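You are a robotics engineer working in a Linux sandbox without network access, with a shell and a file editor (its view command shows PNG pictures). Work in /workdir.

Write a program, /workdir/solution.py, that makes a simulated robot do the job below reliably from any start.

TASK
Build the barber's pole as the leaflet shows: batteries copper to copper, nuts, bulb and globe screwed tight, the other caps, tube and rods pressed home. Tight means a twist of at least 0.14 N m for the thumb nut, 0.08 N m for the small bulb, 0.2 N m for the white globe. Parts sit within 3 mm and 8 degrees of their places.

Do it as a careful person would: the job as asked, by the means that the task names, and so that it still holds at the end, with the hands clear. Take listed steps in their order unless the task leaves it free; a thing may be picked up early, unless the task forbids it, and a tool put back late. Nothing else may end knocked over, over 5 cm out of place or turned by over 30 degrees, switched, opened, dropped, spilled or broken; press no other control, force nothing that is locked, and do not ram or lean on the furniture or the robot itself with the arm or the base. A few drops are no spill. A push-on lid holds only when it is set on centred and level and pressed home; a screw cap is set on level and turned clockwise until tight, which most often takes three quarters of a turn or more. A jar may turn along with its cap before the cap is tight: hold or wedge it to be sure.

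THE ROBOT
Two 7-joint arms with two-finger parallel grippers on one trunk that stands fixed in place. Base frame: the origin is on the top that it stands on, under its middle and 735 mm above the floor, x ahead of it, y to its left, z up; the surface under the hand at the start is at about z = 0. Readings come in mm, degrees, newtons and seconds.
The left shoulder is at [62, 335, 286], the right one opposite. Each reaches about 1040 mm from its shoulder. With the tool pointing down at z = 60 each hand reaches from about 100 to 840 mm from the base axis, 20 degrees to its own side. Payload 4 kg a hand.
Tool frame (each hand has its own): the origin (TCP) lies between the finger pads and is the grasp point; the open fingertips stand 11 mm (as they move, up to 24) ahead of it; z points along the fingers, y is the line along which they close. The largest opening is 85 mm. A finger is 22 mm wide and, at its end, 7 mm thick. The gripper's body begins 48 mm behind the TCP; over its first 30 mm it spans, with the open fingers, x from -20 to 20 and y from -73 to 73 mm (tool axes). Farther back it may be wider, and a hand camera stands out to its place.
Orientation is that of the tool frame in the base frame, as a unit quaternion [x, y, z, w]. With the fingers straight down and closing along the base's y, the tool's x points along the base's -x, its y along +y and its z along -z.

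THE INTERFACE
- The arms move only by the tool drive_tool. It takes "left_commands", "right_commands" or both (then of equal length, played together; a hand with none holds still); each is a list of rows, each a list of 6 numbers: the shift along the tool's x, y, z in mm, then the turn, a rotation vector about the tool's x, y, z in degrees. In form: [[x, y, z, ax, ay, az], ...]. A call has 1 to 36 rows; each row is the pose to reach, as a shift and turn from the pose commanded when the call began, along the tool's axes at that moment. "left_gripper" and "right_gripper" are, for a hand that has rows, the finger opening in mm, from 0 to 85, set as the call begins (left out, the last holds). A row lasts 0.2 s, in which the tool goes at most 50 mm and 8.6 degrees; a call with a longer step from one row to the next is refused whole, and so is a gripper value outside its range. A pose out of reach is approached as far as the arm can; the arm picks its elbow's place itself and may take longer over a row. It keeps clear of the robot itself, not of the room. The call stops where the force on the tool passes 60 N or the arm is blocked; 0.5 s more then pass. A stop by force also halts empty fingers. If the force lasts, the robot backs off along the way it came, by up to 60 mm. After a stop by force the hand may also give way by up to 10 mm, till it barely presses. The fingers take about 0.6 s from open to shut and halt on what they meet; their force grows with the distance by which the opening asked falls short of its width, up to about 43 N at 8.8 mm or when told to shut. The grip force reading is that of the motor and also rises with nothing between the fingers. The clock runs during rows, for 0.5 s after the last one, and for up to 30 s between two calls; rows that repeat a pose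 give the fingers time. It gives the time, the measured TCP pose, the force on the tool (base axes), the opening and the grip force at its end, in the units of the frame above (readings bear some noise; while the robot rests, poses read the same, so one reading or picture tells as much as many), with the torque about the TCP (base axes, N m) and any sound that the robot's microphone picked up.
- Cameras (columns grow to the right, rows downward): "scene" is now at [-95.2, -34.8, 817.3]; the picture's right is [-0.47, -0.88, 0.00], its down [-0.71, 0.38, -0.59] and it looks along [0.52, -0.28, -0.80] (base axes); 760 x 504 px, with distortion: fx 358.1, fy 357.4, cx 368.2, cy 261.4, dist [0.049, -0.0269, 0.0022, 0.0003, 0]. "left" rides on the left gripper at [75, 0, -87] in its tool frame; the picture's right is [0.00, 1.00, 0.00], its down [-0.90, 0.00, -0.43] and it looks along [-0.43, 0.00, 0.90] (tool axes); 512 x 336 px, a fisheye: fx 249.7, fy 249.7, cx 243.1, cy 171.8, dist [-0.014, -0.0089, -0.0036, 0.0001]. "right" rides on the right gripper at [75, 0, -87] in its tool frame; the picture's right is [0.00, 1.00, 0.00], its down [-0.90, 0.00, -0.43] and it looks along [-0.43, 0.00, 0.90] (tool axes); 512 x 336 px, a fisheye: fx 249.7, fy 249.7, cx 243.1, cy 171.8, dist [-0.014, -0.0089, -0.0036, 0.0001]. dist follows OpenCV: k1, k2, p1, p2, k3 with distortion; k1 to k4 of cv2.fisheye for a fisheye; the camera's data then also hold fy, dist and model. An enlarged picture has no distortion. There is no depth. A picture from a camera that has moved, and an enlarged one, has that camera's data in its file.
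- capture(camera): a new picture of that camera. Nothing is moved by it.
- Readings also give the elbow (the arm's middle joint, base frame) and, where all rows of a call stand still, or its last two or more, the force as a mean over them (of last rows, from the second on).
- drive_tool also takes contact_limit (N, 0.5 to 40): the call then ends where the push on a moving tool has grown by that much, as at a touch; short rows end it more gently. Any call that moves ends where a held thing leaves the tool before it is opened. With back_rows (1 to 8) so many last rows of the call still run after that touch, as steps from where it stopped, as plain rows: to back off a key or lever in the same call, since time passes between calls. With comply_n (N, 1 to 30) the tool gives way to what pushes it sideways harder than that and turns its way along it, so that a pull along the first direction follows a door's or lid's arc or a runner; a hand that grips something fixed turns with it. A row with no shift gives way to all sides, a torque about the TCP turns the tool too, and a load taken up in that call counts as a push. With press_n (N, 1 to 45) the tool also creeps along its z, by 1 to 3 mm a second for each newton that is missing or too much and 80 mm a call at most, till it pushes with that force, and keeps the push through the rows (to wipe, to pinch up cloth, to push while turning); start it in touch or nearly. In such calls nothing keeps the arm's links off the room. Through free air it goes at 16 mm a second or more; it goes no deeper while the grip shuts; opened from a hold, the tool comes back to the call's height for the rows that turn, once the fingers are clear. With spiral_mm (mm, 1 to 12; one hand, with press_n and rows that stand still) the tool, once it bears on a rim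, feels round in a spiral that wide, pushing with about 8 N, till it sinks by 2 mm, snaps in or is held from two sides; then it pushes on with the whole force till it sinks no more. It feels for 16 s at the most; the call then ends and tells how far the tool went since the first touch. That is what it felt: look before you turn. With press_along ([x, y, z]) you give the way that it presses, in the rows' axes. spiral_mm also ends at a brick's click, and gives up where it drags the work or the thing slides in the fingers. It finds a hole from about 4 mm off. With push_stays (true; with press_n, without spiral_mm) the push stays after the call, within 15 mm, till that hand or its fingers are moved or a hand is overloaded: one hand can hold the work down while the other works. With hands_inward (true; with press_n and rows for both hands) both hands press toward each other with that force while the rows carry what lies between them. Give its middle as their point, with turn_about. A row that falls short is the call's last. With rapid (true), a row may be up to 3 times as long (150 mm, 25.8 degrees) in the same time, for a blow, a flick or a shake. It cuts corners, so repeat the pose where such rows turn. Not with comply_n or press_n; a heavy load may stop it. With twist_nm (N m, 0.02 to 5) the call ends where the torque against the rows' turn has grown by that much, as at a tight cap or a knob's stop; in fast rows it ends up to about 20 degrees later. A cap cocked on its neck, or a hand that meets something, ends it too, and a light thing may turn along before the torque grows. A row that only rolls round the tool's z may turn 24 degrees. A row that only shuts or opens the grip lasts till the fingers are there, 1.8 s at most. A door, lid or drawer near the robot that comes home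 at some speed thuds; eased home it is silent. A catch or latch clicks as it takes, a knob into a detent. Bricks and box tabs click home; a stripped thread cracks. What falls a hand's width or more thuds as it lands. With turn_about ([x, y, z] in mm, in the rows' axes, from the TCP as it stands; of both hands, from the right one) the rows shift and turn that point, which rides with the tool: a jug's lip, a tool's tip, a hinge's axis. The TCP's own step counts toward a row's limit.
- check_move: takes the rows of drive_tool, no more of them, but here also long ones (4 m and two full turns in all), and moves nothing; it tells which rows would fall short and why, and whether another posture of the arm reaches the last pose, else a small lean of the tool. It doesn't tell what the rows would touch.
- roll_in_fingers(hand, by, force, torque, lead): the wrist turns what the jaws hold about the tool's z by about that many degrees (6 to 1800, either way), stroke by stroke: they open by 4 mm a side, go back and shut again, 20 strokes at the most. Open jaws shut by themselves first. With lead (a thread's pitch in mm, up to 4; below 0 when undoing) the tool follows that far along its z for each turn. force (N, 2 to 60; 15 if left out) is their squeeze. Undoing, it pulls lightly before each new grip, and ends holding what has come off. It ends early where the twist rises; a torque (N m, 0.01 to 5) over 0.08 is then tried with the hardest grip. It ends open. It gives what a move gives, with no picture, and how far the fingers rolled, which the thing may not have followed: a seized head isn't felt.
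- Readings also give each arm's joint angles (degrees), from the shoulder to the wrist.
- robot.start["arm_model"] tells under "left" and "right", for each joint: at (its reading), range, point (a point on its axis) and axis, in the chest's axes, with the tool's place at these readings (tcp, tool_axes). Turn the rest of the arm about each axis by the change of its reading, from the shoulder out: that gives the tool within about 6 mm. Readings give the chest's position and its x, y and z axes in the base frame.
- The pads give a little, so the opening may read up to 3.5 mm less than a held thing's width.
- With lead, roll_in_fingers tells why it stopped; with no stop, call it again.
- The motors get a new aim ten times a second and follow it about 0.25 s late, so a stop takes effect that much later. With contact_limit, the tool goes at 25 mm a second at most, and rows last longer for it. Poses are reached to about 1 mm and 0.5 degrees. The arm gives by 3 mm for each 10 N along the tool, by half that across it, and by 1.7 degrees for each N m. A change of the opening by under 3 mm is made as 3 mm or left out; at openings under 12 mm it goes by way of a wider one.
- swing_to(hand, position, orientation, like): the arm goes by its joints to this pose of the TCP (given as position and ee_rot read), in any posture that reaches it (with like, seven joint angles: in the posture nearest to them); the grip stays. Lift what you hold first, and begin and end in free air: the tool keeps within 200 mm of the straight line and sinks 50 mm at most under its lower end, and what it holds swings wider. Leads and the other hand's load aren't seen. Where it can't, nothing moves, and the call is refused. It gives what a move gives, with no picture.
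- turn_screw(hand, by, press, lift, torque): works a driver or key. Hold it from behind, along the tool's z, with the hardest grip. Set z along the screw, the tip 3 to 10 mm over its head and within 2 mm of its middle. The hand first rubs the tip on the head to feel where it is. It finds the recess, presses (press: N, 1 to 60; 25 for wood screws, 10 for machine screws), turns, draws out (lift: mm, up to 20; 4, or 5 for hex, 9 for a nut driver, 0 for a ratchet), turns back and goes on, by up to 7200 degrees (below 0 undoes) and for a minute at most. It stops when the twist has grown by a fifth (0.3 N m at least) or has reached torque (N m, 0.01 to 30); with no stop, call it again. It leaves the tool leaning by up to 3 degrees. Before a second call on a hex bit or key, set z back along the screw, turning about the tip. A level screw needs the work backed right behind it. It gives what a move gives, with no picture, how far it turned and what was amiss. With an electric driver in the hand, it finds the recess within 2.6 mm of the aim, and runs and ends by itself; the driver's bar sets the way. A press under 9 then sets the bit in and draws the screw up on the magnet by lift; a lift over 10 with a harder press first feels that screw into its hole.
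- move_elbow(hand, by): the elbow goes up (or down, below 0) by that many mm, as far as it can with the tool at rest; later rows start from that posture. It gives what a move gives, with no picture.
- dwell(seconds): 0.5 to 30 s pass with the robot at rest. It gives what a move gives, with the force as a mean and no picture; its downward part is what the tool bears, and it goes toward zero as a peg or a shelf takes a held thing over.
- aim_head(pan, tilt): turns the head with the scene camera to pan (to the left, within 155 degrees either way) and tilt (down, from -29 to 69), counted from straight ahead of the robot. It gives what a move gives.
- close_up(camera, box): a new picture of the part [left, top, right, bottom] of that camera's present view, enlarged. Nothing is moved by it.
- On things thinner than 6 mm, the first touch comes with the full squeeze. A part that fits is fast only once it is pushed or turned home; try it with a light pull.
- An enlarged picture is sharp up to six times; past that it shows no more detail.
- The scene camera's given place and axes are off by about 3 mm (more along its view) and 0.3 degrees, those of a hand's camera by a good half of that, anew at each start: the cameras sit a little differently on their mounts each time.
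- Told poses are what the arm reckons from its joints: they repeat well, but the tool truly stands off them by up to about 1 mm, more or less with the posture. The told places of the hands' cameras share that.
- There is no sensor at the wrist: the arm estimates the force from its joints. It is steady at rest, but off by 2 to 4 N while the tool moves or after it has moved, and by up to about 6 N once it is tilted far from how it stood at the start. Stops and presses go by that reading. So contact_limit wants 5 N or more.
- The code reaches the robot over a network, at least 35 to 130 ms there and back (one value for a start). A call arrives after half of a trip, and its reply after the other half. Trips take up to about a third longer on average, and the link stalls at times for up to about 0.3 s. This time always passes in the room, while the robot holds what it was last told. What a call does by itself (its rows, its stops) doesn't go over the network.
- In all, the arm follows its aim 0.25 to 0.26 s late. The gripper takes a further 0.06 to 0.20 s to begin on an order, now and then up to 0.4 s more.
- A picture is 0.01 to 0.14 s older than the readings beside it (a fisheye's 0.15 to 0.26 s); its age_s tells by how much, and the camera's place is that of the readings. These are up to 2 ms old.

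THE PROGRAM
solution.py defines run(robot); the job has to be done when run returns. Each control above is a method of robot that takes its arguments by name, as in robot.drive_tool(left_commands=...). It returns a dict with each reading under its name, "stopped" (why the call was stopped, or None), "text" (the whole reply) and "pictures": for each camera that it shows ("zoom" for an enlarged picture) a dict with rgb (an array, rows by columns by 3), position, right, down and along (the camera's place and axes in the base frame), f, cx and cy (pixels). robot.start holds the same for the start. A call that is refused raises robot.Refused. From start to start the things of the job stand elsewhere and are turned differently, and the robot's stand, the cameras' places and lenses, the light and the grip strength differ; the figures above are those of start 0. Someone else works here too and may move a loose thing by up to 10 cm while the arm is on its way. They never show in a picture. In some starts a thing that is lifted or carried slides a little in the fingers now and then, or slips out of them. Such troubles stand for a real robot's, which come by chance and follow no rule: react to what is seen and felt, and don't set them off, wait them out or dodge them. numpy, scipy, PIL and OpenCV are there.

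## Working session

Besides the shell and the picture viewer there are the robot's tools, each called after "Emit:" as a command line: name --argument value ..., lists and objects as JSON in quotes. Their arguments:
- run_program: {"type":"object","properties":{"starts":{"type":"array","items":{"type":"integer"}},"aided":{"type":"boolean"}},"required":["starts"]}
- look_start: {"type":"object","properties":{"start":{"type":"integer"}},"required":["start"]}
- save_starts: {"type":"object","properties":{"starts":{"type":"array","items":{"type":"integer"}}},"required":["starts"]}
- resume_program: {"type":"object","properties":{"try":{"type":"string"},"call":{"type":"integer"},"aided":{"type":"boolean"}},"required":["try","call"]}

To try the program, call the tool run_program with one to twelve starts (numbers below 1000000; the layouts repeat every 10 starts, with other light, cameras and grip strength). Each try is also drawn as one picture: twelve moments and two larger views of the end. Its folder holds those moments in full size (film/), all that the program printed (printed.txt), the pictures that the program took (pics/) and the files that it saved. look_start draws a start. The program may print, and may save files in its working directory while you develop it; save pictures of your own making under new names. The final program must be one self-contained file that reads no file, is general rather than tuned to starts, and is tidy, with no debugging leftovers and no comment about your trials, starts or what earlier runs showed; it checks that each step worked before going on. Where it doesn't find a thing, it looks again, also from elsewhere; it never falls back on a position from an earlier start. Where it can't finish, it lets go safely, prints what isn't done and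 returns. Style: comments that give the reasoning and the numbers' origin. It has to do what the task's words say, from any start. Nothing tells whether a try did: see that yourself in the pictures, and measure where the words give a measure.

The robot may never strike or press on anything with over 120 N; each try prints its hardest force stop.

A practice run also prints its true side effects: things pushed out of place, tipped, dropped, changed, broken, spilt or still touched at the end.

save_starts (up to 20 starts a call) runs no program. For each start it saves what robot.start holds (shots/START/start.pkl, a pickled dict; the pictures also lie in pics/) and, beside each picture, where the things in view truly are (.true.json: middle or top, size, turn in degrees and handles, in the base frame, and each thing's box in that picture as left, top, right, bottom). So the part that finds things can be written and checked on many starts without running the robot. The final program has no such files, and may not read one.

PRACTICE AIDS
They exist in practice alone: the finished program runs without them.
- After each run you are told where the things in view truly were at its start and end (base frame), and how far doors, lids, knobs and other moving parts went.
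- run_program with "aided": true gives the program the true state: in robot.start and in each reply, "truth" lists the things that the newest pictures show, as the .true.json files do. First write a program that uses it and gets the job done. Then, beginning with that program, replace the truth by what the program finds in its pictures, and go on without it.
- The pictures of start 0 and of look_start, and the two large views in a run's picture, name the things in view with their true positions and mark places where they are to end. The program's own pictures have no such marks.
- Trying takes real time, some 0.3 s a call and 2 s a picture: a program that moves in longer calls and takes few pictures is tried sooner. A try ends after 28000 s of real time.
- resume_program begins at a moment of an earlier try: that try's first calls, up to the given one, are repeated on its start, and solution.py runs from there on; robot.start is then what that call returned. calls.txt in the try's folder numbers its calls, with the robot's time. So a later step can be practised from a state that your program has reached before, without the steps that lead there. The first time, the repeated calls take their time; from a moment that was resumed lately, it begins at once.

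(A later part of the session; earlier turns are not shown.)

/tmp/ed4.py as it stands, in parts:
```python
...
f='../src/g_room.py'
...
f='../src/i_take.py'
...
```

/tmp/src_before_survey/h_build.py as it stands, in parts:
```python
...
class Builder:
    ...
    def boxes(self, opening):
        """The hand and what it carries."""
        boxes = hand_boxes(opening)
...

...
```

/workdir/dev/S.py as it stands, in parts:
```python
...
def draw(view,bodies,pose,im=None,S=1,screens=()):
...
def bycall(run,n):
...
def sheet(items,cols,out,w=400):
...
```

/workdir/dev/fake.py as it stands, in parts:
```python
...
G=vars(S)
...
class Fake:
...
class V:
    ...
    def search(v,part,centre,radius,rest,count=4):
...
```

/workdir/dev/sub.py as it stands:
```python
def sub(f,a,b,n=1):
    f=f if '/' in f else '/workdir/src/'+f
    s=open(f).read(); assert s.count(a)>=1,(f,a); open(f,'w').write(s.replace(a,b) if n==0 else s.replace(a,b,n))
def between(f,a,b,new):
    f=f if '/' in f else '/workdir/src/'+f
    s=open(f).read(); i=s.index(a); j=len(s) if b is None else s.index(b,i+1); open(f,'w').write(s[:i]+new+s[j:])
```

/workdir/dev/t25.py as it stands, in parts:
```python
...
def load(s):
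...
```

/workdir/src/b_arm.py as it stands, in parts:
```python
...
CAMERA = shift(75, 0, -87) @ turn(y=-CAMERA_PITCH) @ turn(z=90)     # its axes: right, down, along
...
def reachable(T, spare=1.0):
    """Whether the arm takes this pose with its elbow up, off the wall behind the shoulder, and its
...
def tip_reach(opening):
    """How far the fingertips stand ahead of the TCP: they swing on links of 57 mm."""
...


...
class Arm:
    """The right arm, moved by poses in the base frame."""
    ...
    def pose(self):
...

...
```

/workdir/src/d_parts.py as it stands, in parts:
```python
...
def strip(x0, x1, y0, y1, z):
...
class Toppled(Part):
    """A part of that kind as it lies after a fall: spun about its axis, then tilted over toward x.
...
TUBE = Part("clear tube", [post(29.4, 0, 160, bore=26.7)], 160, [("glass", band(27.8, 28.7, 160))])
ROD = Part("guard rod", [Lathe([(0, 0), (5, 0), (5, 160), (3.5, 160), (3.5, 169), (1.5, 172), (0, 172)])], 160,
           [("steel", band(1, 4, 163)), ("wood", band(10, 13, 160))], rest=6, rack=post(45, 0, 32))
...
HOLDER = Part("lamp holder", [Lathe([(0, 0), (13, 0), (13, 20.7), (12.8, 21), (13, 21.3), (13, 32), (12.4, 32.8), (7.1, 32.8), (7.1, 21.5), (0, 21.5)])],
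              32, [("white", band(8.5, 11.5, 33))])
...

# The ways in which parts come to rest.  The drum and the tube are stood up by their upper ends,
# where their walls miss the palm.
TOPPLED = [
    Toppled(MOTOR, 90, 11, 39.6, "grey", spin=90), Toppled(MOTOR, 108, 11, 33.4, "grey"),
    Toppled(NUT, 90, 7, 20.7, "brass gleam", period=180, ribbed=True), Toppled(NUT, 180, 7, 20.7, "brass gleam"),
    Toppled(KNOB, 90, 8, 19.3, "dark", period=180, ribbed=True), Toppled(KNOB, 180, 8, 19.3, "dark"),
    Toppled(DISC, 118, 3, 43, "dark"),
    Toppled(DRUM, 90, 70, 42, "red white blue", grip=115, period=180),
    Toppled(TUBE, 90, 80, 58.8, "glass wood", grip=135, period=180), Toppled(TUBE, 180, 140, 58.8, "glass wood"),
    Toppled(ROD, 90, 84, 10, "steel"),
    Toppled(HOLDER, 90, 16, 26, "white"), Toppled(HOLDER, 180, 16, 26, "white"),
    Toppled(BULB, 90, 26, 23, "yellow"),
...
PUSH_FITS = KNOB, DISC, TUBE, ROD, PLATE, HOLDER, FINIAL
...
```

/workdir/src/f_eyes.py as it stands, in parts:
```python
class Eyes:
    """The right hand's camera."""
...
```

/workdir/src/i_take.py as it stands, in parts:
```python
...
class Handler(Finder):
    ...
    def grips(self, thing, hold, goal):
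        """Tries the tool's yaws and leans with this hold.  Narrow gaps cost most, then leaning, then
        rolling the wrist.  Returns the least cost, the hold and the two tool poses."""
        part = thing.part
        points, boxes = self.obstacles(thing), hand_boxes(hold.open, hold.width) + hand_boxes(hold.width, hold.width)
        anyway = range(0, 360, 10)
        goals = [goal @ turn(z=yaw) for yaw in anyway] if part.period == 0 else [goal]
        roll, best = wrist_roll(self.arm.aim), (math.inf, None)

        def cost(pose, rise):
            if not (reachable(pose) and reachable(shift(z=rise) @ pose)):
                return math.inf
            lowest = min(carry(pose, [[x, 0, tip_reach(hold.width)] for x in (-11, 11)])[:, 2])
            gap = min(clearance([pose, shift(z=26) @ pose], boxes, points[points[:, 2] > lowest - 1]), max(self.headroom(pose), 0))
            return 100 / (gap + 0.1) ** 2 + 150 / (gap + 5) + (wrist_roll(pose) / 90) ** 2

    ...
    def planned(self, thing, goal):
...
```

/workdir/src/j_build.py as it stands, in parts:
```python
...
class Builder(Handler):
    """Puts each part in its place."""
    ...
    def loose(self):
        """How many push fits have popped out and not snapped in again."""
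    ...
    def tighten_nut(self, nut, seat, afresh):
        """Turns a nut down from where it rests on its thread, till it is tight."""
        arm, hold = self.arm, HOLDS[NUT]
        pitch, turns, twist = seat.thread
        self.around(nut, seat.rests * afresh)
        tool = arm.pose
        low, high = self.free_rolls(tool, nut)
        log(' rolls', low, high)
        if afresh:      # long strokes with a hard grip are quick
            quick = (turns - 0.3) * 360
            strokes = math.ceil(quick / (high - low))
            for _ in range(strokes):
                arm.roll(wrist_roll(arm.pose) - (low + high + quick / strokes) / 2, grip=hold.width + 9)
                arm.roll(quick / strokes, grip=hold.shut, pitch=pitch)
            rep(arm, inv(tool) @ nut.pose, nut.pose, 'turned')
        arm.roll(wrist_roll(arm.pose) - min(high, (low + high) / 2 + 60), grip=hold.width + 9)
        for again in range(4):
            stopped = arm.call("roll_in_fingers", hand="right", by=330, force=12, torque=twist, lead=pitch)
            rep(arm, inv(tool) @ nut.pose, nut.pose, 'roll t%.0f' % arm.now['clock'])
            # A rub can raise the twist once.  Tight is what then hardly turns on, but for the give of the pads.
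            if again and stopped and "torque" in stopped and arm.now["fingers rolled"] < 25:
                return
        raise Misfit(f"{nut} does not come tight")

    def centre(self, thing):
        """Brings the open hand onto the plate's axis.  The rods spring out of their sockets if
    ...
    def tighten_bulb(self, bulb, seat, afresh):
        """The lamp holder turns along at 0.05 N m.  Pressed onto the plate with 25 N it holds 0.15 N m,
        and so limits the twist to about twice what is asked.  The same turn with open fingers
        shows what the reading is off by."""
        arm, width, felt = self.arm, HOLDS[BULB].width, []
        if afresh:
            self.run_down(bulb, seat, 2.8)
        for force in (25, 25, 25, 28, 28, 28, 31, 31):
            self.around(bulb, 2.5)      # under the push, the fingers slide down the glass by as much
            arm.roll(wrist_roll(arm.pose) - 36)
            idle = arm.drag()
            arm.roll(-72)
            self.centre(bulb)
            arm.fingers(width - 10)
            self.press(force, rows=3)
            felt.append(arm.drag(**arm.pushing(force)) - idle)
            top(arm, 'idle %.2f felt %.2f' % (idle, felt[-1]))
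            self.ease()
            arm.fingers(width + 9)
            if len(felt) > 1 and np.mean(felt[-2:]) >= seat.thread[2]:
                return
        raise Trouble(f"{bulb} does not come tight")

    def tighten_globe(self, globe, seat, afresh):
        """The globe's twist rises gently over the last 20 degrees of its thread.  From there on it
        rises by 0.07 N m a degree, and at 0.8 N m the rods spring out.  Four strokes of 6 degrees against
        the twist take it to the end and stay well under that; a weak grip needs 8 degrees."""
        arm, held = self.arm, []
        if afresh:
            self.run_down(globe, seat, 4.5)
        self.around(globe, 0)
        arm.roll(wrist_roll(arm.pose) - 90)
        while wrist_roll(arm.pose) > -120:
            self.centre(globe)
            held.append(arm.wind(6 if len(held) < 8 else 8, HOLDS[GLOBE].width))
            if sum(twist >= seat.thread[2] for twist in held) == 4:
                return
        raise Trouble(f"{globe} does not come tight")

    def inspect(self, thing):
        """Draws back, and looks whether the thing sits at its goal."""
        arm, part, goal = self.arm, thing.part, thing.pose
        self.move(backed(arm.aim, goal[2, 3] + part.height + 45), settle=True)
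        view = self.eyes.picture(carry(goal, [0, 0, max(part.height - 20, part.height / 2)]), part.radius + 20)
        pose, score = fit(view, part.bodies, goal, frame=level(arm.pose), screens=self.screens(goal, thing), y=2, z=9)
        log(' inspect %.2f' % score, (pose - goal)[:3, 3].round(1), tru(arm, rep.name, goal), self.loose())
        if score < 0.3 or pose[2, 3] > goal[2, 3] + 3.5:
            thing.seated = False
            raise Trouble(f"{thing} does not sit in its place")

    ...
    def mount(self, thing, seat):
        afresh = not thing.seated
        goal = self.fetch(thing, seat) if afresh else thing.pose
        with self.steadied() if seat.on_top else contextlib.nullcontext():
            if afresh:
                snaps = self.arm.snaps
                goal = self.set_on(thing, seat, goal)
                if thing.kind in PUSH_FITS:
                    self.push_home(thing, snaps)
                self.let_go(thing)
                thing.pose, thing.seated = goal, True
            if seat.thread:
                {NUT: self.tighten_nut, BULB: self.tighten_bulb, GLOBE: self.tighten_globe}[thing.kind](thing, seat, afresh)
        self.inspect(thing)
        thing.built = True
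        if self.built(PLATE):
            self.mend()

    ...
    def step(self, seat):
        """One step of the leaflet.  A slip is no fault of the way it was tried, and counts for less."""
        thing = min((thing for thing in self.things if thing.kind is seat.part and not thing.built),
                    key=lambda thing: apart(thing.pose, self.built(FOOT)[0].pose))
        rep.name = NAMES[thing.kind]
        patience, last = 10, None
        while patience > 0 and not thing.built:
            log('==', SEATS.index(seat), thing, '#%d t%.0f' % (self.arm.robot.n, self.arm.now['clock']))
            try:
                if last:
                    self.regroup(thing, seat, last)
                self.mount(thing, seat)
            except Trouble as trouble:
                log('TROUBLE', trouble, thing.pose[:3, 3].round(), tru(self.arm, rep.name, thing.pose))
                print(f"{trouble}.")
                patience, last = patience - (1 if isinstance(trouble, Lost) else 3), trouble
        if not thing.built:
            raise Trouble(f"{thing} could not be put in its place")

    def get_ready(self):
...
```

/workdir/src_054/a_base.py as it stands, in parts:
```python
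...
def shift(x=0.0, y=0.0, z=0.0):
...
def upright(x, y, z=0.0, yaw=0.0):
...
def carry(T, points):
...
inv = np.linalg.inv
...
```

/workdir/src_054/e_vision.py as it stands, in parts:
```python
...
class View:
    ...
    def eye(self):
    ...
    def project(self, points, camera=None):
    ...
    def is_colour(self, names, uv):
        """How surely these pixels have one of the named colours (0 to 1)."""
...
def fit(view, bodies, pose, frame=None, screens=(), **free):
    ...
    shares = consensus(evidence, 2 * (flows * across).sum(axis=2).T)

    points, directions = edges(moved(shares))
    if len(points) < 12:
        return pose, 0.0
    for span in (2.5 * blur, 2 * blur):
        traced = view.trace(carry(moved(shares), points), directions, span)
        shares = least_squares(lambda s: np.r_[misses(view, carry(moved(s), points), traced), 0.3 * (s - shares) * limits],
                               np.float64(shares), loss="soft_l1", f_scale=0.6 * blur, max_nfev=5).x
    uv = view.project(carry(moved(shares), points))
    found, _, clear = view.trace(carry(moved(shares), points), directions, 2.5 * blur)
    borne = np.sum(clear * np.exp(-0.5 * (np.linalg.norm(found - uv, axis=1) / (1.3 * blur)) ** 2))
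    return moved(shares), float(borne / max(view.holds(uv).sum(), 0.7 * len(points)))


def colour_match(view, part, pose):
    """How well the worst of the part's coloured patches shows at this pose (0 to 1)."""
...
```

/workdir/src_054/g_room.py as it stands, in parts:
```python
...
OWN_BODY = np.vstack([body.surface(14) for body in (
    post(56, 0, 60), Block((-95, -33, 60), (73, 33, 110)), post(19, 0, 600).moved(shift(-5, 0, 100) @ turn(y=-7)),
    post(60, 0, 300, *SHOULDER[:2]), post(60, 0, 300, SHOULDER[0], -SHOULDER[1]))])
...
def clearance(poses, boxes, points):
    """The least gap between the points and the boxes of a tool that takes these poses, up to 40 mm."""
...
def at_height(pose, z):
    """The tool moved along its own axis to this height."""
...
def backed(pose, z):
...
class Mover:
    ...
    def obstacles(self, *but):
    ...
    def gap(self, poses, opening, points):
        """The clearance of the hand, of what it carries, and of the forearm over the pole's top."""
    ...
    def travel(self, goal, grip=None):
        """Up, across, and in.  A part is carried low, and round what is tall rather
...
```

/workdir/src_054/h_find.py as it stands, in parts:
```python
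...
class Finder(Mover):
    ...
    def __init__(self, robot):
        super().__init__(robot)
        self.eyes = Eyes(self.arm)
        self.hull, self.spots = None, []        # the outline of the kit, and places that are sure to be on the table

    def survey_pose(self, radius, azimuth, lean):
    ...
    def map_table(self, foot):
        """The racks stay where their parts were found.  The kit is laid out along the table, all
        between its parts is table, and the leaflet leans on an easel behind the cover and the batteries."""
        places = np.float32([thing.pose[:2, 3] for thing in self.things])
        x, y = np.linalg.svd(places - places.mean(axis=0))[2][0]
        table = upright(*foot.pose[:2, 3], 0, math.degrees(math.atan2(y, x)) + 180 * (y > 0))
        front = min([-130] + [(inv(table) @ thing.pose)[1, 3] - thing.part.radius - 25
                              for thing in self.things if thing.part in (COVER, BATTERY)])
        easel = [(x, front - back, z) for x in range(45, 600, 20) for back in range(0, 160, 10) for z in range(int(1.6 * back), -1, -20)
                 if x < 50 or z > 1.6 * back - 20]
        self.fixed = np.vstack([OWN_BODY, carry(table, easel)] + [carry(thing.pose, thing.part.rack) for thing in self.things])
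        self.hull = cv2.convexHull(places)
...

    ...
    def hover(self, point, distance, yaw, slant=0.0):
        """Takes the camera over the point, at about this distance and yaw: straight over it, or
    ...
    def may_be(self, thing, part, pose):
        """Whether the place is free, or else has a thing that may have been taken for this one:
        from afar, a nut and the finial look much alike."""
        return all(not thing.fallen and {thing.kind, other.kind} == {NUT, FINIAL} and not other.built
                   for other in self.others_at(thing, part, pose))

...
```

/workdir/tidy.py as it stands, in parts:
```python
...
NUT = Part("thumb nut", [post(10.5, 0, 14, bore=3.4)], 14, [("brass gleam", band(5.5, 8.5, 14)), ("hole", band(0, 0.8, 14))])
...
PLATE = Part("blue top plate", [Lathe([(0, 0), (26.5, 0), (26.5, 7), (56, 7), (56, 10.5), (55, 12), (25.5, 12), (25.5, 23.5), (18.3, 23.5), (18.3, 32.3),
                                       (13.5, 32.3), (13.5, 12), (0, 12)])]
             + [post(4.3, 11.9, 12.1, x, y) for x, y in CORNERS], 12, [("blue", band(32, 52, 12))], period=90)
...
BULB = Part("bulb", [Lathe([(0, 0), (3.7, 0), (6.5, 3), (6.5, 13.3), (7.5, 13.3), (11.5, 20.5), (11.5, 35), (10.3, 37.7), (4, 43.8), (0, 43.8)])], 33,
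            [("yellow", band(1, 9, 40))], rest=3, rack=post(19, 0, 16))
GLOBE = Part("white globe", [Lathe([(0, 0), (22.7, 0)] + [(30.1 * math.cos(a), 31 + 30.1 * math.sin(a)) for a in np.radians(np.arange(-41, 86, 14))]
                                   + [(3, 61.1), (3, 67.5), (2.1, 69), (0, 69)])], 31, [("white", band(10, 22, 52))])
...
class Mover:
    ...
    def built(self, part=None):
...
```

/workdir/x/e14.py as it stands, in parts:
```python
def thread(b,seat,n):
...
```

```bash
cd /workdir/dev; cat > /tmp/ed.py <<'E'
from sub import *
D='/workdir/src/d_parts.py'; H='/workdir/src/h_find.py'; J='/workdir/src/j_build.py'
sub(D,'''# The ways in which parts come to rest.''','''# A lying rod shows as little more than two lines, and so do the edges of the leaflet and the table.
# It is told from them by what it lies on, which has to show on both sides and beyond its ends.
LYING_ROD = Toppled(ROD, 90, 84, 10, "steel")
LYING_ROD.patches = [("steel", strip(-50, 50, -1.2, 1.2, 10)), *(("wood red", strip(-70, 70, y - 1.5, y + 1.5, 0)) for y in (-11, 11)),
                     ("wood red blue hole", np.vstack([strip(x, x + 5, -1.2, 1.2, 10) for x in (-96, 95)]))]

# The ways in which parts come to rest.''')
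sub(D,'''    Toppled(ROD, 90, 84, 10, "steel"),
    Toppled(HOLDER''','''    LYING_ROD,
    Toppled(HOLDER''')
sub(H,'''        self.hull, self.spots = None, []        # the outline of the kit, and places that are sure to be on the table''',
'''        self.hull, self.spots = None, []        # the outline of the kit, and places that are sure to be on the table
        self.easel = None                       # the near corner of the easel, which stands along x and toward -y''')
sub(H,'''        easel = [(x, front - back, z) for x in range(45, 600, 20) for back in range(0, 160, 10) for z in range(int(1.6 * back), -1, -20)
                 if x < 50 or z > 1.6 * back - 20]
        self.fixed = np.vstack([OWN_BODY, carry(table, easel)] +''','''        self.easel = table @ shift(45, front)
        easel = [(x, -back, z) for x in range(0, 555, 20) for back in range(0, 160, 10) for z in range(int(1.6 * back), -1, -20)
                 if x == 0 or z > 1.6 * back - 20]
        self.fixed = np.vstack([OWN_BODY, carry(self.easel, easel)] +''')
sub(H,'''        """Whether the place is free, or else has a thing that may have been taken for this one:
        from afar, a nut and the finial look much alike."""
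        return all(''','''        """Whether the place is free, or else has a thing that may have been taken for this one:
        from afar, a nut and the finial look much alike.  What shows on the leaflet is only a drawing."""
        x, y, _ = (inv(self.easel) @ pose)[:3, 3]
        return (x < -20 or y > -55) and all(''')
sub(J,'''        """Draws back, and looks whether the thing sits at its goal."""''','''        """Draws back, and looks whether the thing sits at its goal.  A push fit that has snapped in
        and has not popped out since is there, even if the work has given way under the push."""''')
sub(J,'''        if score < 0.3 or pose[2, 3] > goal[2, 3] + 3.5:''','''        if (score < 0.3 or pose[2, 3] > goal[2, 3] + 3.5) and (part not in PUSH_FITS or self.loose() > 0):''')
E
PYTHONPATH=. python /tmp/ed.py; sed -n 70,90p fake.py
cat > /tmp/v.py <<'E'
exec(open('S.py').read())
R=LYING_ROD
cases=[('056_start73',89,282,-92,1),('056_start73',82,227,-79,.5),('056_start73',105,545,-365,1),('056_start73',168,622,-303,1),('056_start73',184,604,-388,1),('056_start73',190,394,-416,0),('056_start73',214,275,-413,0),('056_start73',218,448,-484,0),
('056_start71',87,290,-164,1),('056_start71',91,261,-163,.5),('056_start71',96,324,-164,.5),('056_start71',119,396,-473,0),('056_start71',125,289,-164,1),('056_start71',141,537,-394,1),('056_start71',204,675,-317,1),('056_start71',220,618,-399,1),('056_start71',342,659,-529,0),('056_start71',293,383,-635,0)]
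for run,n,x,y,ok in cases:
    v=V(run,n,85); f=search(v,R,np.array([x,y]),25,0,2)
    if not f: print(run,n,ok,'none'); continue
    s,T=f[0]; cm=colour_match(v,R,T)
    print(run,n,ok,'score %.2f edge %.2f'%(s,s/(.25+.75*cm)),[round(float(v.is_colour(c,v.project(carry(T,p))).mean()),2) for c,p in R.patches],T[:2,3].round())
for run,n in [('056_start73',86),('056_start73',166),('056_start73',188),('056_start71',84),('056_start71',202),('056_start71',264),('056_start71',277)]:
    v=V(run,n,85); print(run,n,bycall(run,n)[-14:],v.eye.round(),[(round(s,2),*T[:2,3].round()) for s,T in search(v,R,v.eye[:2],0.6*v.eye[2]+10,0,6)])
E
python /tmp/v.py 2>&1 | sed 's/np.float64//g'
```

```text
            r=play(int(l),L[l]); print(l,'cpu %.0f sim %.0f calls %d'%(time.time()-t,r.t,r.n),{k:round(v) for k,v in r.worst.items() if v<9})
        except Trouble as x: print(l,'TROUBLE',x)
        print('   ',' | '.join(s.strip() for s in LOGS if s.startswith((' rolls',' steady')) or (s.startswith(' plan') and (' lean 0' not in s or int(s.split()[1])>45))))
        open(f'/tmp/fake{l}.log','w').write('\n'.join(LOGS))
056_start73 89 1 score 0.43 edge 0.60 [1.0, 0.62, 1.0, 1.0] [282. -92.]
056_start73 82 0.5 score 0.27 edge 0.42 [0.75, 0.89, 1.0, 0.52] [224. -78.]
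056_start73 105 1 score 0.58 edge 0.59 [0.97, 1.0, 1.0, 1.0] [ 545. -365.]
056_start73 168 1 score 0.52 edge 0.54 [0.97, 1.0, 0.99, 1.0] [ 623. -301.]
056_start73 184 1 score 0.51 edge 0.51 [1.0, 1.0, 1.0, 1.0] [ 606. -392.]
056_start73 190 0 score 0.26 edge 0.45 [0.97, 1.0, 0.42, 0.5] [ 394. -417.]
056_start73 214 0 none
056_start73 218 0 score 0.18 edge 0.40 [0.48, 1.0, 0.25, 0.59] [ 439. -461.]
056_start71 87 1 score 0.44 edge 0.55 [1.0, 0.75, 1.0, 1.0] [ 291. -165.]
056_start71 91 0.5 score 0.53 edge 0.63 [0.97, 1.0, 0.79, 1.0] [ 286. -164.]
056_start71 96 0.5 score 0.31 edge 0.50 [0.89, 0.75, 0.9, 0.5] [ 316. -165.]
056_start71 119 0 score 0.24 edge 0.41 [0.97, 1.0, 0.45, 0.5] [ 398. -475.]
056_start71 125 1 score 0.47 edge 0.58 [0.97, 0.75, 1.0, 1.0] [ 291. -165.]
056_start71 141 1 score 0.55 edge 0.56 [1.0, 0.98, 1.0, 1.0] [ 538. -395.]
056_start71 204 1 score 0.31 edge 0.50 [0.9, 1.0, 0.88, 0.5] [ 678. -319.]
056_start71 220 1 score 0.47 edge 0.47 [1.0, 1.0, 1.0, 1.0] [ 623. -402.]
056_start71 342 0 none
056_start71 293 0 none
056_start73 86 s/108_zoom.png [194. -83. 402.] [(0.45, (276.0), (-91.0)), (0.33, (229.0), (-80.0)), (0.27, (330.0), (-104.0)), (0.1, (130.0), (-241.0)), (0.09, (207.0), (-205.0)), (0.08, (399.0), (-121.0))]
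056_start73 166 s/197_zoom.png [ 545. -362.  402.] [(0.4, (626.0), (-293.0)), (0.26, (670.0), (-264.0)), (0.24, (392.0), (-416.0)), (0.23, (580.0), (-331.0)), (0.1, (430.0), (-456.0)), (0.1, (639.0), (-148.0))]
056_start73 188 s/221_zoom.png [ 607. -385.  402.] [(0.64, (605.0), (-392.0)), (0.3, (597.0), (-343.0)), (0.27, (615.0), (-452.0)), (0.15, (398.0), (-415.0)), (0.14, (586.0), (-287.0)), (0.13, (437.0), (-457.0))]
056_start71 84 s/106_zoom.png [ 191. -160.  399.] [(0.27, (257.0), (-164.0)), (0.19, (209.0), (-163.0)), (0.14, (188.0), (5.0)), (0.14, (127.0), (-59.0)), (0.09, (126.0), (40.0)), (0.09, (312.0), (-154.0))]
056_start71 202 s/236_zoom.png [ 588. -354.  398.] [(0.3, (669.0), (-316.0)), (0.21, (625.0), (-348.0)), (0.15, (617.0), (-211.0)), (0.07, (716.0), (-282.0)), (0.06, (479.0), (-421.0)), (0.06, (529.0), (-235.0))]
056_start71 264 s/302_zoom.png [ 440. -293.  422.] [(0.23, (356.0), (-429.0)), (0.13, (211.0), (-336.0)), (0.12, (321.0), (-196.0)), (0.11, (370.0), (-239.0)), (0.09, (179.0), (-238.0)), (0.07, (496.0), (-188.0))]
056_start71 277 s/316_zoom.png [ 405. -484.  398.] [(0.19, (391.0), (-469.0)), (0.18, (356.0), (-434.0)), (0.16, (288.0), (-438.0)), (0.1, (439.0), (-511.0)), (0.09, (476.0), (-551.0)), (0.06, (472.0), (-423.0))]
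```

```bash
cd /workdir/dev; cat > /tmp/v.py <<'E'
exec(open('S.py').read())
R=LYING_ROD; its=[]
for run,n,x,y in [('056_start71',204,675,-317),('056_start71',202,669,-316),('056_start71',84,257,-164),('056_start73',190,394,-416)]:
    v=V(run,n,85); s,T=search(v,R,np.array([x,y]),25,0,2)[0]
    im=draw(v,R.bodies,T)
    for c,p in R.patches:
        for u,k in zip(v.project(carry(T,p)),v.is_colour(c,v.project(carry(T,p)))): cv2.circle(im,(int(u[0]),int(u[1])),1,(0,0,255) if k>.5 else (255,0,0),-1)
    its.append((im,'%s %d %.2f'%(run,n,s)))
sheet(its,2,'/tmp/a.png',w=700)
E
python /tmp/v.py
```

```text
(no output)
```

View /tmp/a.png

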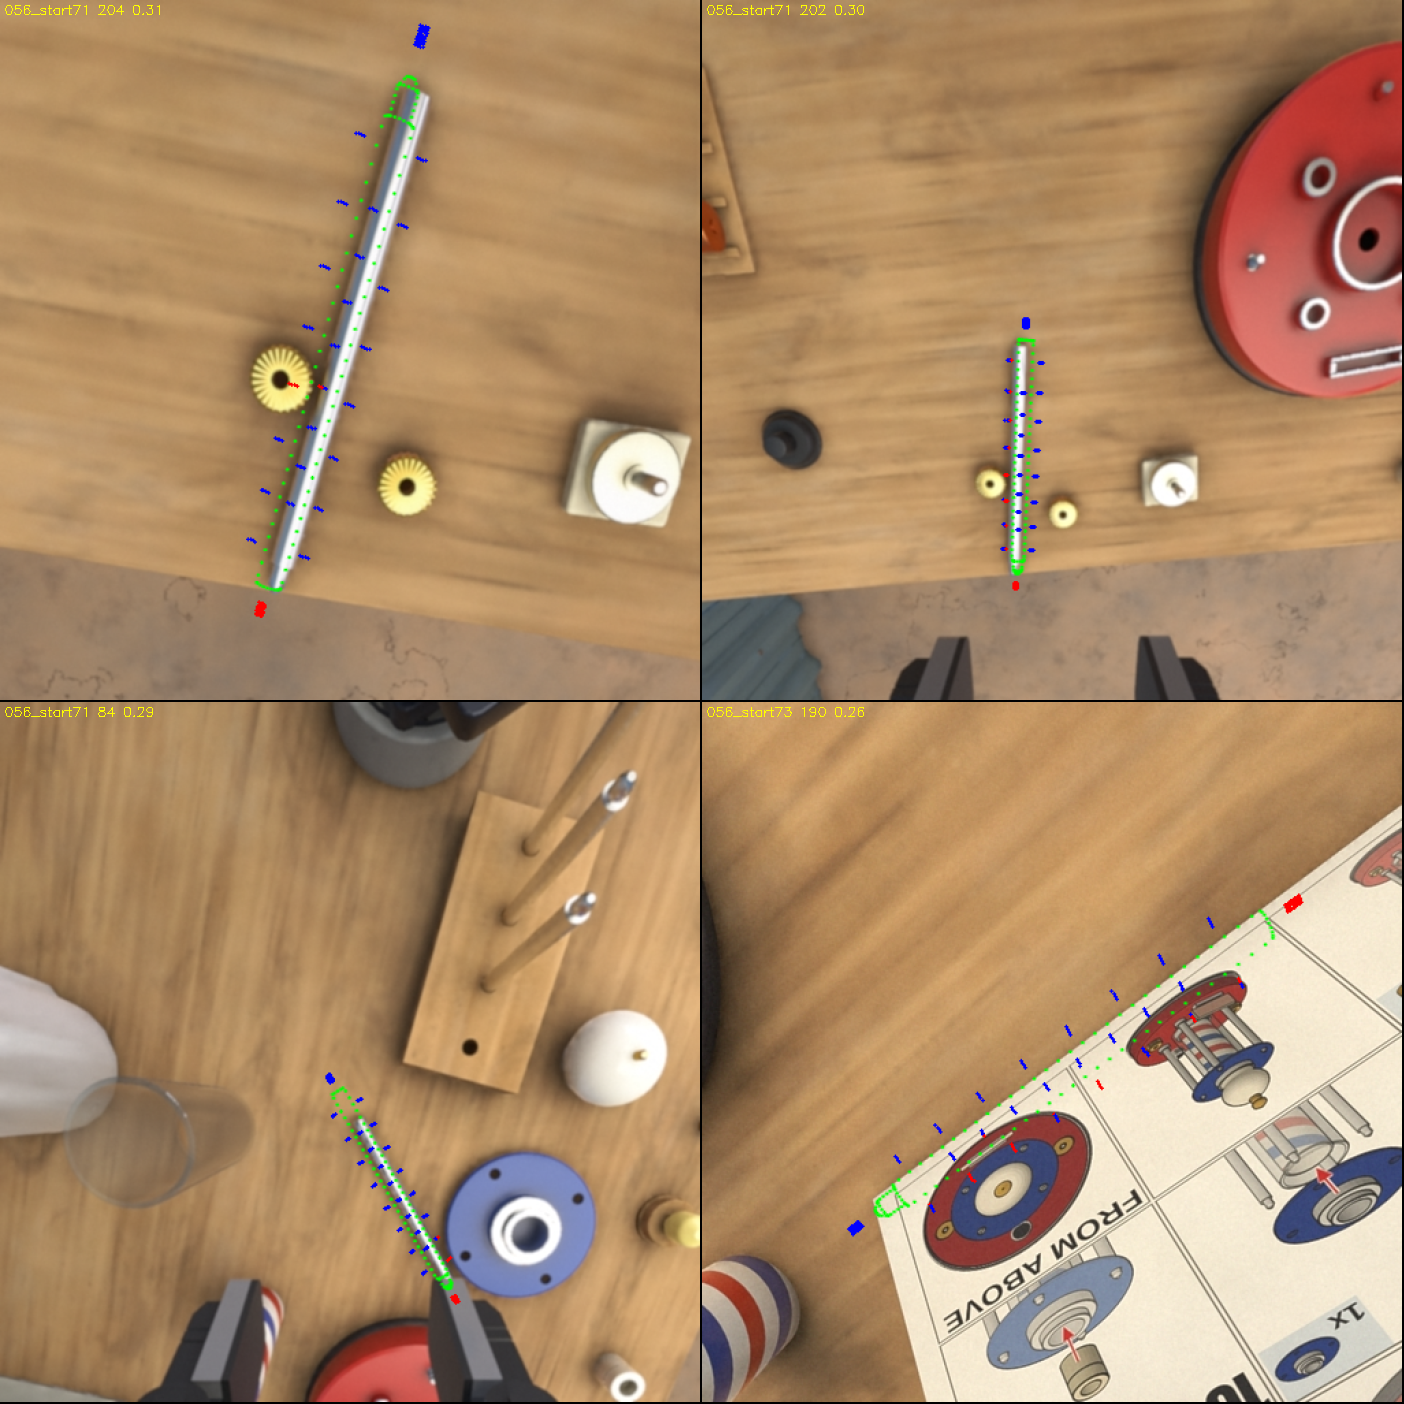

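```bash
cd /workdir/dev; cat > /tmp/ed.py <<'E'
from sub import *
D='/workdir/src/d_parts.py'
between(D,'# It is told from them by','\n# The ways in which parts','''# It is told from them by the table or the cover, which show on both its sides and beyond its ends.
LYING_ROD = Toppled(ROD, 90, 84, 10, "steel")
LYING_ROD.patches = [("steel", strip(-50, 50, -1.2, 1.2, 10))] + [
    ("wood red", np.array([(x, 11 * side, 0) for x in range(-70, 71, 5)] + [(x * side, 0, 10) for x in range(93, 101)])) for side in (-1, 1)]
''')
E
PYTHONPATH=. python /tmp/ed.py; grep -n -A8 "^# A lying rod" ../src/d_parts.py
cat > /tmp/v.py <<'E'
exec(open('S.py').read())
R=LYING_ROD
cases=[('056_start73',89,282,-92,1),('056_start73',82,196,-85,.5),('056_start73',105,545,-365,1),('056_start73',168,622,-303,1),('056_start73',184,604,-388,1),('056_start73',190,394,-416,0),('056_start73',214,275,-413,0),('056_start73',218,448,-484,0),
('056_start71',87,290,-164,1),('056_start71',91,241,-163,.5),('056_start71',96,344,-164,.5),('056_start71',119,396,-473,0),('056_start71',125,289,-164,1),('056_start71',141,537,-394,1),('056_start71',204,675,-317,1),('056_start71',220,618,-399,1),('056_start71',342,659,-529,0),('056_start71',293,383,-635,0)]
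for run,n,x,y,ok in cases:
    v=V(run,n,85); f=search(v,R,np.array([x,y]),25,0,2)
    if not f: print(run,n,ok,'none'); continue
    s,T=f[0]; cm=colour_match(v,R,T)
    print(run,n,ok,'score %.2f edge %.2f'%(s,s/(.25+.75*cm)),[round(float(v.is_colour(c,v.project(carry(T,p))).mean()),2) for c,p in R.patches],T[:2,3].round())
for run,n in [('056_start73',86),('056_start73',166),('056_start73',188),('056_start71',84),('056_start71',202),('056_start71',264),('056_start71',277)]:
    v=V(run,n,85); print(run,n,bycall(run,n)[-14:],v.eye.round(),[(round(s,2),*T[:2,3].round()) for s,T in search(v,R,v.eye[:2],0.6*v.eye[2]+10,0,6)])
E
python /tmp/v.py 2>&1 | sed 's/np.float64//g'
cat > /tmp/w.py <<'E'
exec(open('fake.py').read().split("if __name__")[0])
lay=json.load(open('layouts.json'))['1']
G.update(fit=lambda v,b,p,**k:(p,.9),fit_mount=lambda v,b,p:(CAMERA,p))
Eyes.picture=lambda s,p,h:V((s.arm.pose@CAMERA)[:3,3])
G['search']=lambda v,part,centre,radius,rest,count=4:[(0.9,upright(x,y,part.rest,w)) for n,x,y,w in lay if n==part.name and math.hypot(x-centre[0],y-centre[1])<radius]
Arm.lift_elbow=lambda s: None
r=Fake(1); b=Builder(r); r.b=b; b.get_ready()
t=next(t for t in b.things if t.kind is TUBE); t.part=next(p for p in TOPPLED if p.kind is TUBE); t.pose=upright(169,-232,0,139); t.astray=True
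b.hover(np.array([169,-232,29.]),230,49,slant=.5); print(b.arm.aim.round(2))
grasp,put=b.planned(t,t.pose); h=t.hold
goal=backed(grasp, grasp[2, 3] + t.part.height - h.tips + 18); print(goal.round(2))
P=b.obstacles()
for z in range(70,400,20):
    T=at_height(goal,z); U=shift(z=z-goal[2,3])@goal; print(z,reachable(T,0),round(b.gap([T],85,P),1),round(b.gap([T],h.open,P),1),'|',reachable(U,0),round(b.gap([U],85,P),1))
b.travel(goal,grip=h.open)
E
python /tmp/w.py 2>&1 | tail -32
```

```text
112:# A lying rod shows as little more than two lines, and so do the edges of the leaflet and the table.
113-# It is told from them by the table or the cover, which show on both its sides and beyond its ends.
114-LYING_ROD = Toppled(ROD, 90, 84, 10, "steel")
115-LYING_ROD.patches = [("steel", strip(-50, 50, -1.2, 1.2, 10))] + [
116-    ("wood red", np.array([(x, 11 * side, 0) for x in range(-70, 71, 5)] + [(x * side, 0, 10) for x in range(93, 101)])) for side in (-1, 1)]
117-
118-# The ways in which parts come to rest.  The drum and the tube are stood up by their upper ends,
119-# where their walls miss the palm.
120-TOPPLED = [
056_start73 89 1 score 0.46 edge 0.59 [1.0, 1.0, 0.7] [279. -92.]
056_start73 82 0.5 score 0.34 edge 0.42 [0.75, 0.74, 1.0] [225. -78.]
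056_start73 105 1 score 0.58 edge 0.59 [0.97, 1.0, 1.0] [ 545. -365.]
056_start73 168 1 score 0.52 edge 0.54 [0.97, 1.0, 0.98] [ 623. -301.]
056_start73 184 1 score 0.49 edge 0.54 [0.88, 1.0, 1.0] [ 604. -388.]
056_start73 190 0 score 0.28 edge 0.45 [0.97, 0.78, 0.49] [ 394. -417.]
056_start73 214 0 score 0.18 edge 0.43 [1.0, 0.78, 0.22] [ 260. -427.]
056_start73 218 0 score 0.22 edge 0.39 [0.5, 0.42, 1.0] [ 444. -466.]
056_start71 87 1 score 0.46 edge 0.55 [1.0, 0.79, 1.0] [ 291. -165.]
056_start71 91 0.5 score 0.38 edge 0.50 [0.98, 1.0, 0.68] [ 263. -164.]
056_start71 96 0.5 score 0.37 edge 0.46 [0.81, 0.75, 0.74] [ 326. -165.]
056_start71 119 0 score 0.26 edge 0.42 [0.97, 0.78, 0.49] [ 397. -474.]
056_start71 125 1 score 0.49 edge 0.58 [0.97, 0.8, 1.0] [ 291. -165.]
056_start71 141 1 score 0.53 edge 0.53 [1.0, 1.0, 1.0] [ 537. -397.]
056_start71 204 1 score 0.42 edge 0.50 [0.9, 0.78, 0.87] [ 678. -319.]
056_start71 220 1 score 0.51 edge 0.51 [1.0, 0.99, 1.0] [ 619. -400.]
056_start71 342 0 none
056_start71 293 0 none
056_start73 86 s/108_zoom.png [194. -83. 402.] [(0.47, (276.0), (-91.0)), (0.33, (226.0), (-79.0)), (0.32, (330.0), (-104.0)), (0.14, (402.0), (-117.0)), (0.09, (207.0), (-205.0)), (0.09, (131.0), (-240.0))]
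056_start73 166 s/197_zoom.png [ 545. -362.  402.] [(0.37, (623.0), (-304.0)), (0.3, (392.0), (-415.0)), (0.3, (580.0), (-331.0)), (0.26, (666.0), (-260.0)), (0.16, (438.0), (-466.0)), (0.11, (503.0), (-536.0))]
056_start73 188 s/221_zoom.png [ 607. -385.  402.] [(0.64, (605.0), (-392.0)), (0.38, (597.0), (-343.0)), (0.35, (614.0), (-449.0)), (0.19, (396.0), (-413.0)), (0.14, (586.0), (-287.0)), (0.13, (436.0), (-456.0))]
056_start71 84 s/106_zoom.png [ 191. -160.  399.] [(0.35, (256.0), (-164.0)), (0.23, (311.0), (-165.0)), (0.22, (213.0), (-163.0)), (0.14, (188.0), (5.0)), (0.14, (127.0), (-59.0)), (0.09, (138.0), (33.0))]
056_start71 202 s/236_zoom.png [ 588. -354.  398.] [(0.4, (669.0), (-316.0)), (0.27, (625.0), (-349.0)), (0.16, (711.0), (-286.0)), (0.15, (617.0), (-211.0)), (0.06, (479.0), (-421.0)), (0.06, (529.0), (-235.0))]
056_start71 264 s/302_zoom.png [ 440. -293.  422.] [(0.26, (368.0), (-441.0)), (0.13, (211.0), (-336.0)), (0.12, (321.0), (-196.0)), (0.12, (378.0), (-239.0)), (0.11, (495.0), (-200.0)), (0.09, (179.0), (-238.0))]
056_start71 277 s/316_zoom.png [ 405. -484.  398.] [(0.3, (397.0), (-475.0)), (0.22, (356.0), (-434.0)), (0.13, (295.0), (-435.0)), (0.12, (443.0), (-519.0)), (0.11, (480.0), (-554.0)), (0.1, (246.0), (-455.0))]
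Traceback (most recent call last):
  File "/tmp/w.py", line 1, in <module>
    exec(open('fake.py').read().split("if __name__")[0])
    ~~~~^^^^^^^^^^^^^^^^^^^^^^^^^^^^^^^^^^^^^^^^^^^^^^^^
  File "<string>", line 1, in <module>
ModuleNotFoundError: No module named 'S'
```

```bash
cd /workdir/dev; sed -i 's/return (x < -20 or y > -55) and all(/return (x < -20 or y > 0) and all(/' ../src/h_find.py; cat >> /tmp/w.py <<'E'
E
sed -i 's/^t=next(t for t in b.things if t.kind is TUBE)/print("easel",carry(inv(b.easel),[[396,-473,0],[403,-480,0],[236,-492,0]]).round()); t=next(t for t in b.things if t.kind is TUBE)/' /tmp/w.py; PYTHONPATH=. python /tmp/w.py 2>&1 | tail -40
```

```text
Traceback (most recent call last):
  File "/tmp/w.py", line 1, in <module>
    exec(open('fake.py').read().split("if __name__")[0])
    ~~~~^^^^^^^^^^^^^^^^^^^^^^^^^^^^^^^^^^^^^^^^^^^^^^^^
  File "<string>", line 1, in <module>
  File "/workdir/dev/S.py", line 3, in <module>
    for _f in sorted(glob.glob('/workdir/src/[a-y]_*.py')): exec(compile(open(_f).read(),_f,'exec'))
                                                            ~~~~^^^^^^^^^^^^^^^^^^^^^^^^^^^^^^^^^^^^
  File "/workdir/src/a_base.py", line 11, in <module>
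    import cv2
ModuleNotFoundError: No module named 'cv2'
```

```bash
cd /workdir/dev; echo $PYTHONPATH; PYTHONPATH=.:$PYTHONPATH python /tmp/w.py 2>&1 | tail -40
```

```text
easel [[  90.  -39.    0.]
 [ 100.  -39.    0.]
 [  -8. -167.    0.]]
[[ 8.8000e-01 -4.4000e-01 -1.9000e-01  1.9017e+02]
 [-4.3000e-01 -9.0000e-01  9.0000e-02 -2.4232e+02]
 [-2.1000e-01 -0.0000e+00 -9.8000e-01  1.8949e+02]
 [ 0.0000e+00  0.0000e+00  0.0000e+00  1.0000e+00]]
[[  -0.64    0.66    0.4    95.31]
 [   0.56    0.75   -0.35 -167.94]
 [  -0.53    0.     -0.85   99.28]
 [   0.      0.      0.      1.  ]]
70 True 0.0 0.0 | True 0.0
90 True 0.0 0.0 | True 0.0
110 True 0.0 0.0 | True 0.0
130 True 0.0 0.0 | True 0.0
150 True 0.0 0.0 | True 0.0
170 True 0.0 0.0 | True 0.0
190 True 0.0 0.0 | True 0.0
210 True 0.0 0.0 | True 0.0
230 True 0.0 0.0 | True 0.0
250 True 0.0 0.0 | True 0.0
270 True 0.0 0.0 | True 0.0
290 True 0.0 0.0 | True 0.0
310 True 0.0 0.0 | True 1.8
330 True 0.0 0.0 | True 0.2
350 True 0.0 0.0 | True 4.3
370 True 0.0 0.0 | True 4.3
390 True 0.0 0.0 | True 6.7
Traceback (most recent call last):
  File "/tmp/w.py", line 15, in <module>
    b.travel(goal,grip=h.open)
    ~~~~~~~~^^^^^^^^^^^^^^^^^^
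  File "/workdir/src/g_room.py", line 186, in travel
    raise Trouble("the hand finds no free way")
S.Trouble: the hand finds no free way
```

```bash
cd /workdir/dev; cat > /tmp/ed.py <<'E'
from sub import *
I='/workdir/src/i_take.py'
sub(I,'''            lowest = min(carry(pose, [[x, 0, tip_reach(hold.width)] for x in (-11, 11)])[:, 2])
''','''            if pose[2, 2] > -0.97 and clearance([backed(pose, pose[2, 3] + approach)], boxes[4:7], OWN_BODY) < 6:
                return math.inf     # a leaning hand comes in from the side, where the robot's column may be
            lowest = min(carry(pose, [[x, 0, tip_reach(hold.width)] for x in (-11, 11)])[:, 2])
''')
sub(I,'''        anyway = range(0, 360, 10)
''','''        anyway, approach = range(0, 360, 10), part.height - hold.tips + 18
''')
sub(I,"boxes[4:7], OWN_BODY","boxes, OWN_BODY")
E
PYTHONPATH=.:$PYTHONPATH python /tmp/ed.py;  PYTHONPATH=.:$PYTHONPATH python /tmp/w.py 2>&1 | tail -30
```

```text
easel [[  90.  -39.    0.]
 [ 100.  -39.    0.]
 [  -8. -167.    0.]]
[[ 8.8000e-01 -4.4000e-01 -1.9000e-01  1.9017e+02]
 [-4.3000e-01 -9.0000e-01  9.0000e-02 -2.4232e+02]
 [-2.1000e-01 -0.0000e+00 -9.8000e-01  1.8949e+02]
 [ 0.0000e+00  0.0000e+00  0.0000e+00  1.0000e+00]]
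Traceback (most recent call last):
  File "/tmp/w.py", line 10, in <module>
    grasp,put=b.planned(t,t.pose); h=t.hold
              ~~~~~~~~~^^^^^^^^^^
  File "/workdir/src/i_take.py", line 59, in planned
    raise Trouble(f"the hand cannot get at {thing}")
S.Trouble: the hand cannot get at the clear tube
```

```bash
cd /workdir/dev; cat > /tmp/ed.py <<'E'
from sub import *
I='/workdir/src/i_take.py'; J='/workdir/src/j_build.py'
sub(I,'''            if pose[2, 2] > -0.97 and clearance([backed(pose, pose[2, 3] + approach)], boxes, OWN_BODY) < 6:
                return math.inf     # a leaning hand comes in from the side, where the robot's column may be
''','')
sub(I,'''        anyway, approach = range(0, 360, 10), part.height - hold.tips + 18
''','''        anyway = range(0, 360, 10)
''')
sub(J,'''arm.now["fingers rolled"] < 25:
                return
''','''arm.now["fingers rolled"] < 25:
                return twist
''')
sub(J,'''>= seat.thread[2]:
                return
''','''>= seat.thread[2]:
                return np.mean(felt[-2:])
''')
sub(J,'''for twist in held) == 4:
                return
''','''for twist in held) == 4:
                return max(held)
''')
sub(J,'''                {NUT: self.tighten_nut, BULB: self.tighten_bulb, GLOBE: self.tighten_globe}[thing.kind](thing, seat, afresh)
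''','''                tighten = {NUT: self.tighten_nut, BULB: self.tighten_bulb, GLOBE: self.tighten_globe}[thing.kind]
                print(f"Tightened {thing} to {tighten(thing, seat, afresh):.2f} N m.")
''')
sub(J,'''        thing.built = True
        if self.built(PLATE):''','''        thing.built = True
        print(f"In place: {thing}.")
        if self.built(PLATE):''')
sub(J,'''print(f"{trouble}.")''','''print(f"Trouble: {trouble}.")''')
sub(J,'''"""Turns a nut down from where it rests on its thread, till it is tight."""''','''"""Turns a nut down from where it rests on its thread, till it is tight.  Returns the twist
        that it reached, as do the two other ways of tightening."""''')
E
PYTHONPATH=.:$PYTHONPATH python /tmp/ed.py; cat strip.py; python strip.py; awk 'length>135{print FILENAME":"FNR": "length}' ../tidy.py | wc -l; awk 'length>135{print FNR": "$0}' ../tidy.py
```

```text
"""src/*.py -> the tidy program (no logging)"""
import ast,glob,re,sys
text=''.join(open(f).read() for f in sorted(glob.glob('/workdir/src/[a-z]_*.py')))
DEV=r'(log|rep|jl|lt|top)\('
lines=[l for l in text.split('\n') if not re.match(r'\s*(if .*: )?'+DEV,l) and not l.strip().startswith('rep.name')]
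text='\n'.join(lines)
text=re.sub(r'\n{4,}','\n\n\n',text)
text=re.sub(r'([^\n])\n\n?(class |def |# -----)',lambda m: m.group(0) if False else m.group(1)+'\n\n\n'+m.group(2),text)
text=re.sub(r'(\n# -{20,}[^\n]*(?:\n#[^\n]*)*)\n\n\n(class |def )',r'\1\n\n\2',text)
tree=ast.parse(text)
names={n.id for n in ast.walk(tree) if isinstance(n,ast.Name)}
for bad in ('log','rep','tru','snd','jl','lt','NAMES','open','pickle'):
    assert bad not in names,bad
assert 'robot.n' not in text.replace('robot.n'+'ow','') and 'truth' not in text
# unused names
loads={n.id for n in ast.walk(tree) if isinstance(n,ast.Name) and isinstance(n.ctx,ast.Load)}|{n.attr for n in ast.walk(tree) if isinstance(n,ast.Attribute) and isinstance(n.ctx,ast.Load)}
for n in ast.walk(tree):
    if isinstance(n,(ast.FunctionDef,ast.ClassDef)) and n.name not in loads and not n.name.startswith('__') and n.name!='run': print('unused def',n.name)
    if isinstance(n,ast.Attribute) and isinstance(n.ctx,ast.Store) and n.attr not in loads: print('unused attr',n.attr)
    if isinstance(n,ast.Import):
        for a in n.names:
            if (a.asname or a.name) not in loads: print('unused import',a.name)
    if isinstance(n,ast.FunctionDef):
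        used={m.id for m in ast.walk(n) if isinstance(m,ast.Name) and isinstance(m.ctx,ast.Load)}
        made={m.id for m in ast.walk(n) if isinstance(m,ast.Name) and isinstance(m.ctx,ast.Store)}|{a.arg for a in n.args.args}
        for v in made-used-{'_','self'}: print('unused local',n.name,v)
for n in tree.body:
    if isinstance(n,ast.Assign):
        for m in ast.walk(n.targets[0]):
            if isinstance(m,ast.Name) and isinstance(m.ctx,ast.Store) and m.id not in loads: print('unused global',m.id)
out=sys.argv[1] if len(sys.argv)>1 else '/workdir/tidy.py'
open(out,'w').write(text.rstrip('\n')+'\n'); print(out,text.count('\n'),'lines; longest',max(map(len,lines)))
/workdir/tidy.py 2060 lines; longest 177
17
540: BATTERY = Part("battery", [Lathe([(0, -25), (12, -25), (12.9, -24), (12.9, 8.5), (13, 8.5), (13, 22.5), (12, 23.5), (3, 23.5), (3, 25), (0, 25)], shift(z=13) @ turn(y=90))], 13,
547: KNOB = Part("switch cap", [Lathe([(0, 0), (9.5, 0), (9.5, 15), (8.6, 16), (0, 16)])], 15, [("dark", band(0, 7, 16)), ("wood", band(17, 19, 0))])
548: DISC = Part("drive disc", [Lathe([(0, 0), (21.5, 0), (21.5, 4), (18.6, 4), (18.6, 8), (16.6, 10), (8, 10), (8, 29), (7.3, 30), (0, 30)])], 4,
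556: PLATE = Part("blue top plate", [Lathe([(0, 0), (26.5, 0), (26.5, 7), (56, 7), (56, 10.5), (55, 12), (25.5, 12), (25.5, 23.5), (18.3, 23.5), (18.3, 32.3),
559: HOLDER = Part("lamp holder", [Lathe([(0, 0), (13, 0), (13, 20.7), (12.8, 21), (13, 21.3), (13, 32), (12.4, 32.8), (7.1, 32.8), (7.1, 21.5), (0, 21.5)])],
561: BULB = Part("bulb", [Lathe([(0, 0), (3.7, 0), (6.5, 3), (6.5, 13.3), (7.5, 13.3), (11.5, 20.5), (11.5, 35), (10.3, 37.7), (4, 43.8), (0, 43.8)])], 33,
563: GLOBE = Part("white globe", [Lathe([(0, 0), (22.7, 0)] + [(30.1 * math.cos(a), 31 + 30.1 * math.sin(a)) for a in np.radians(np.arange(-41, 86, 14))]
580:     ("wood red", np.array([(x, 11 * side, 0) for x in range(-70, 71, 5)] + [(x * side, 0, 10) for x in range(93, 101)])) for side in (-1, 1)]
640:         return [hold] + [Hold(hold.tips, hold.width, hold.yaws, hold.squeeze, along=share * high) for share in (0.35, -0.35, 0.65, -0.65)]
954:     cuts = carry(pose, [[(x, y, part.axis) for y in np.linspace(-5, 5, 21)] for x in carry(part.lie, [(0, 0, 154), (0, 0, 166)])[:, 0]])
1188:             lowest = thing.part.room - 2 + max(pose[2, 3] - carry(pose @ thing.held, thing.part.cloud)[:, 2].min() for pose in (start, goal))
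1352:                 and apart(pose, other.pose) < other.part.radius + 3 and abs(carry(other.pose, [0, 0, other.part.level])[2] - middle[2]) < 40]
1365:         self.hover(np.r_[point[:2], max(part.level + rest for part, rest in guesses)], 175 + thing.kind.radius, tilt_and_yaw(self.arm.aim)[1])
1367:         above = self.eyes.picture(np.r_[point[:2], 0], max((part.radius + 28) * eye / (eye - part.level - rest) for part, rest in guesses))
1675:                 self.set_aside(thing, lambda pose: abs(wrap(yaw_of(pose) - yaw_of(goal), thing.part.period or 20)) <= 30 and handy(pose))
1858:             screens = self.screens(plate.pose, plate) + [body.moved(inv(plate.pose) @ shift(z=4) @ thing.pose) for body in thing.part.bodies]
1883:             if left.go(beside, left_gripper=26) or left.go(ready, step=20, contact_limit=10) or left.go(pinch, step=5, contact_limit=8):
```

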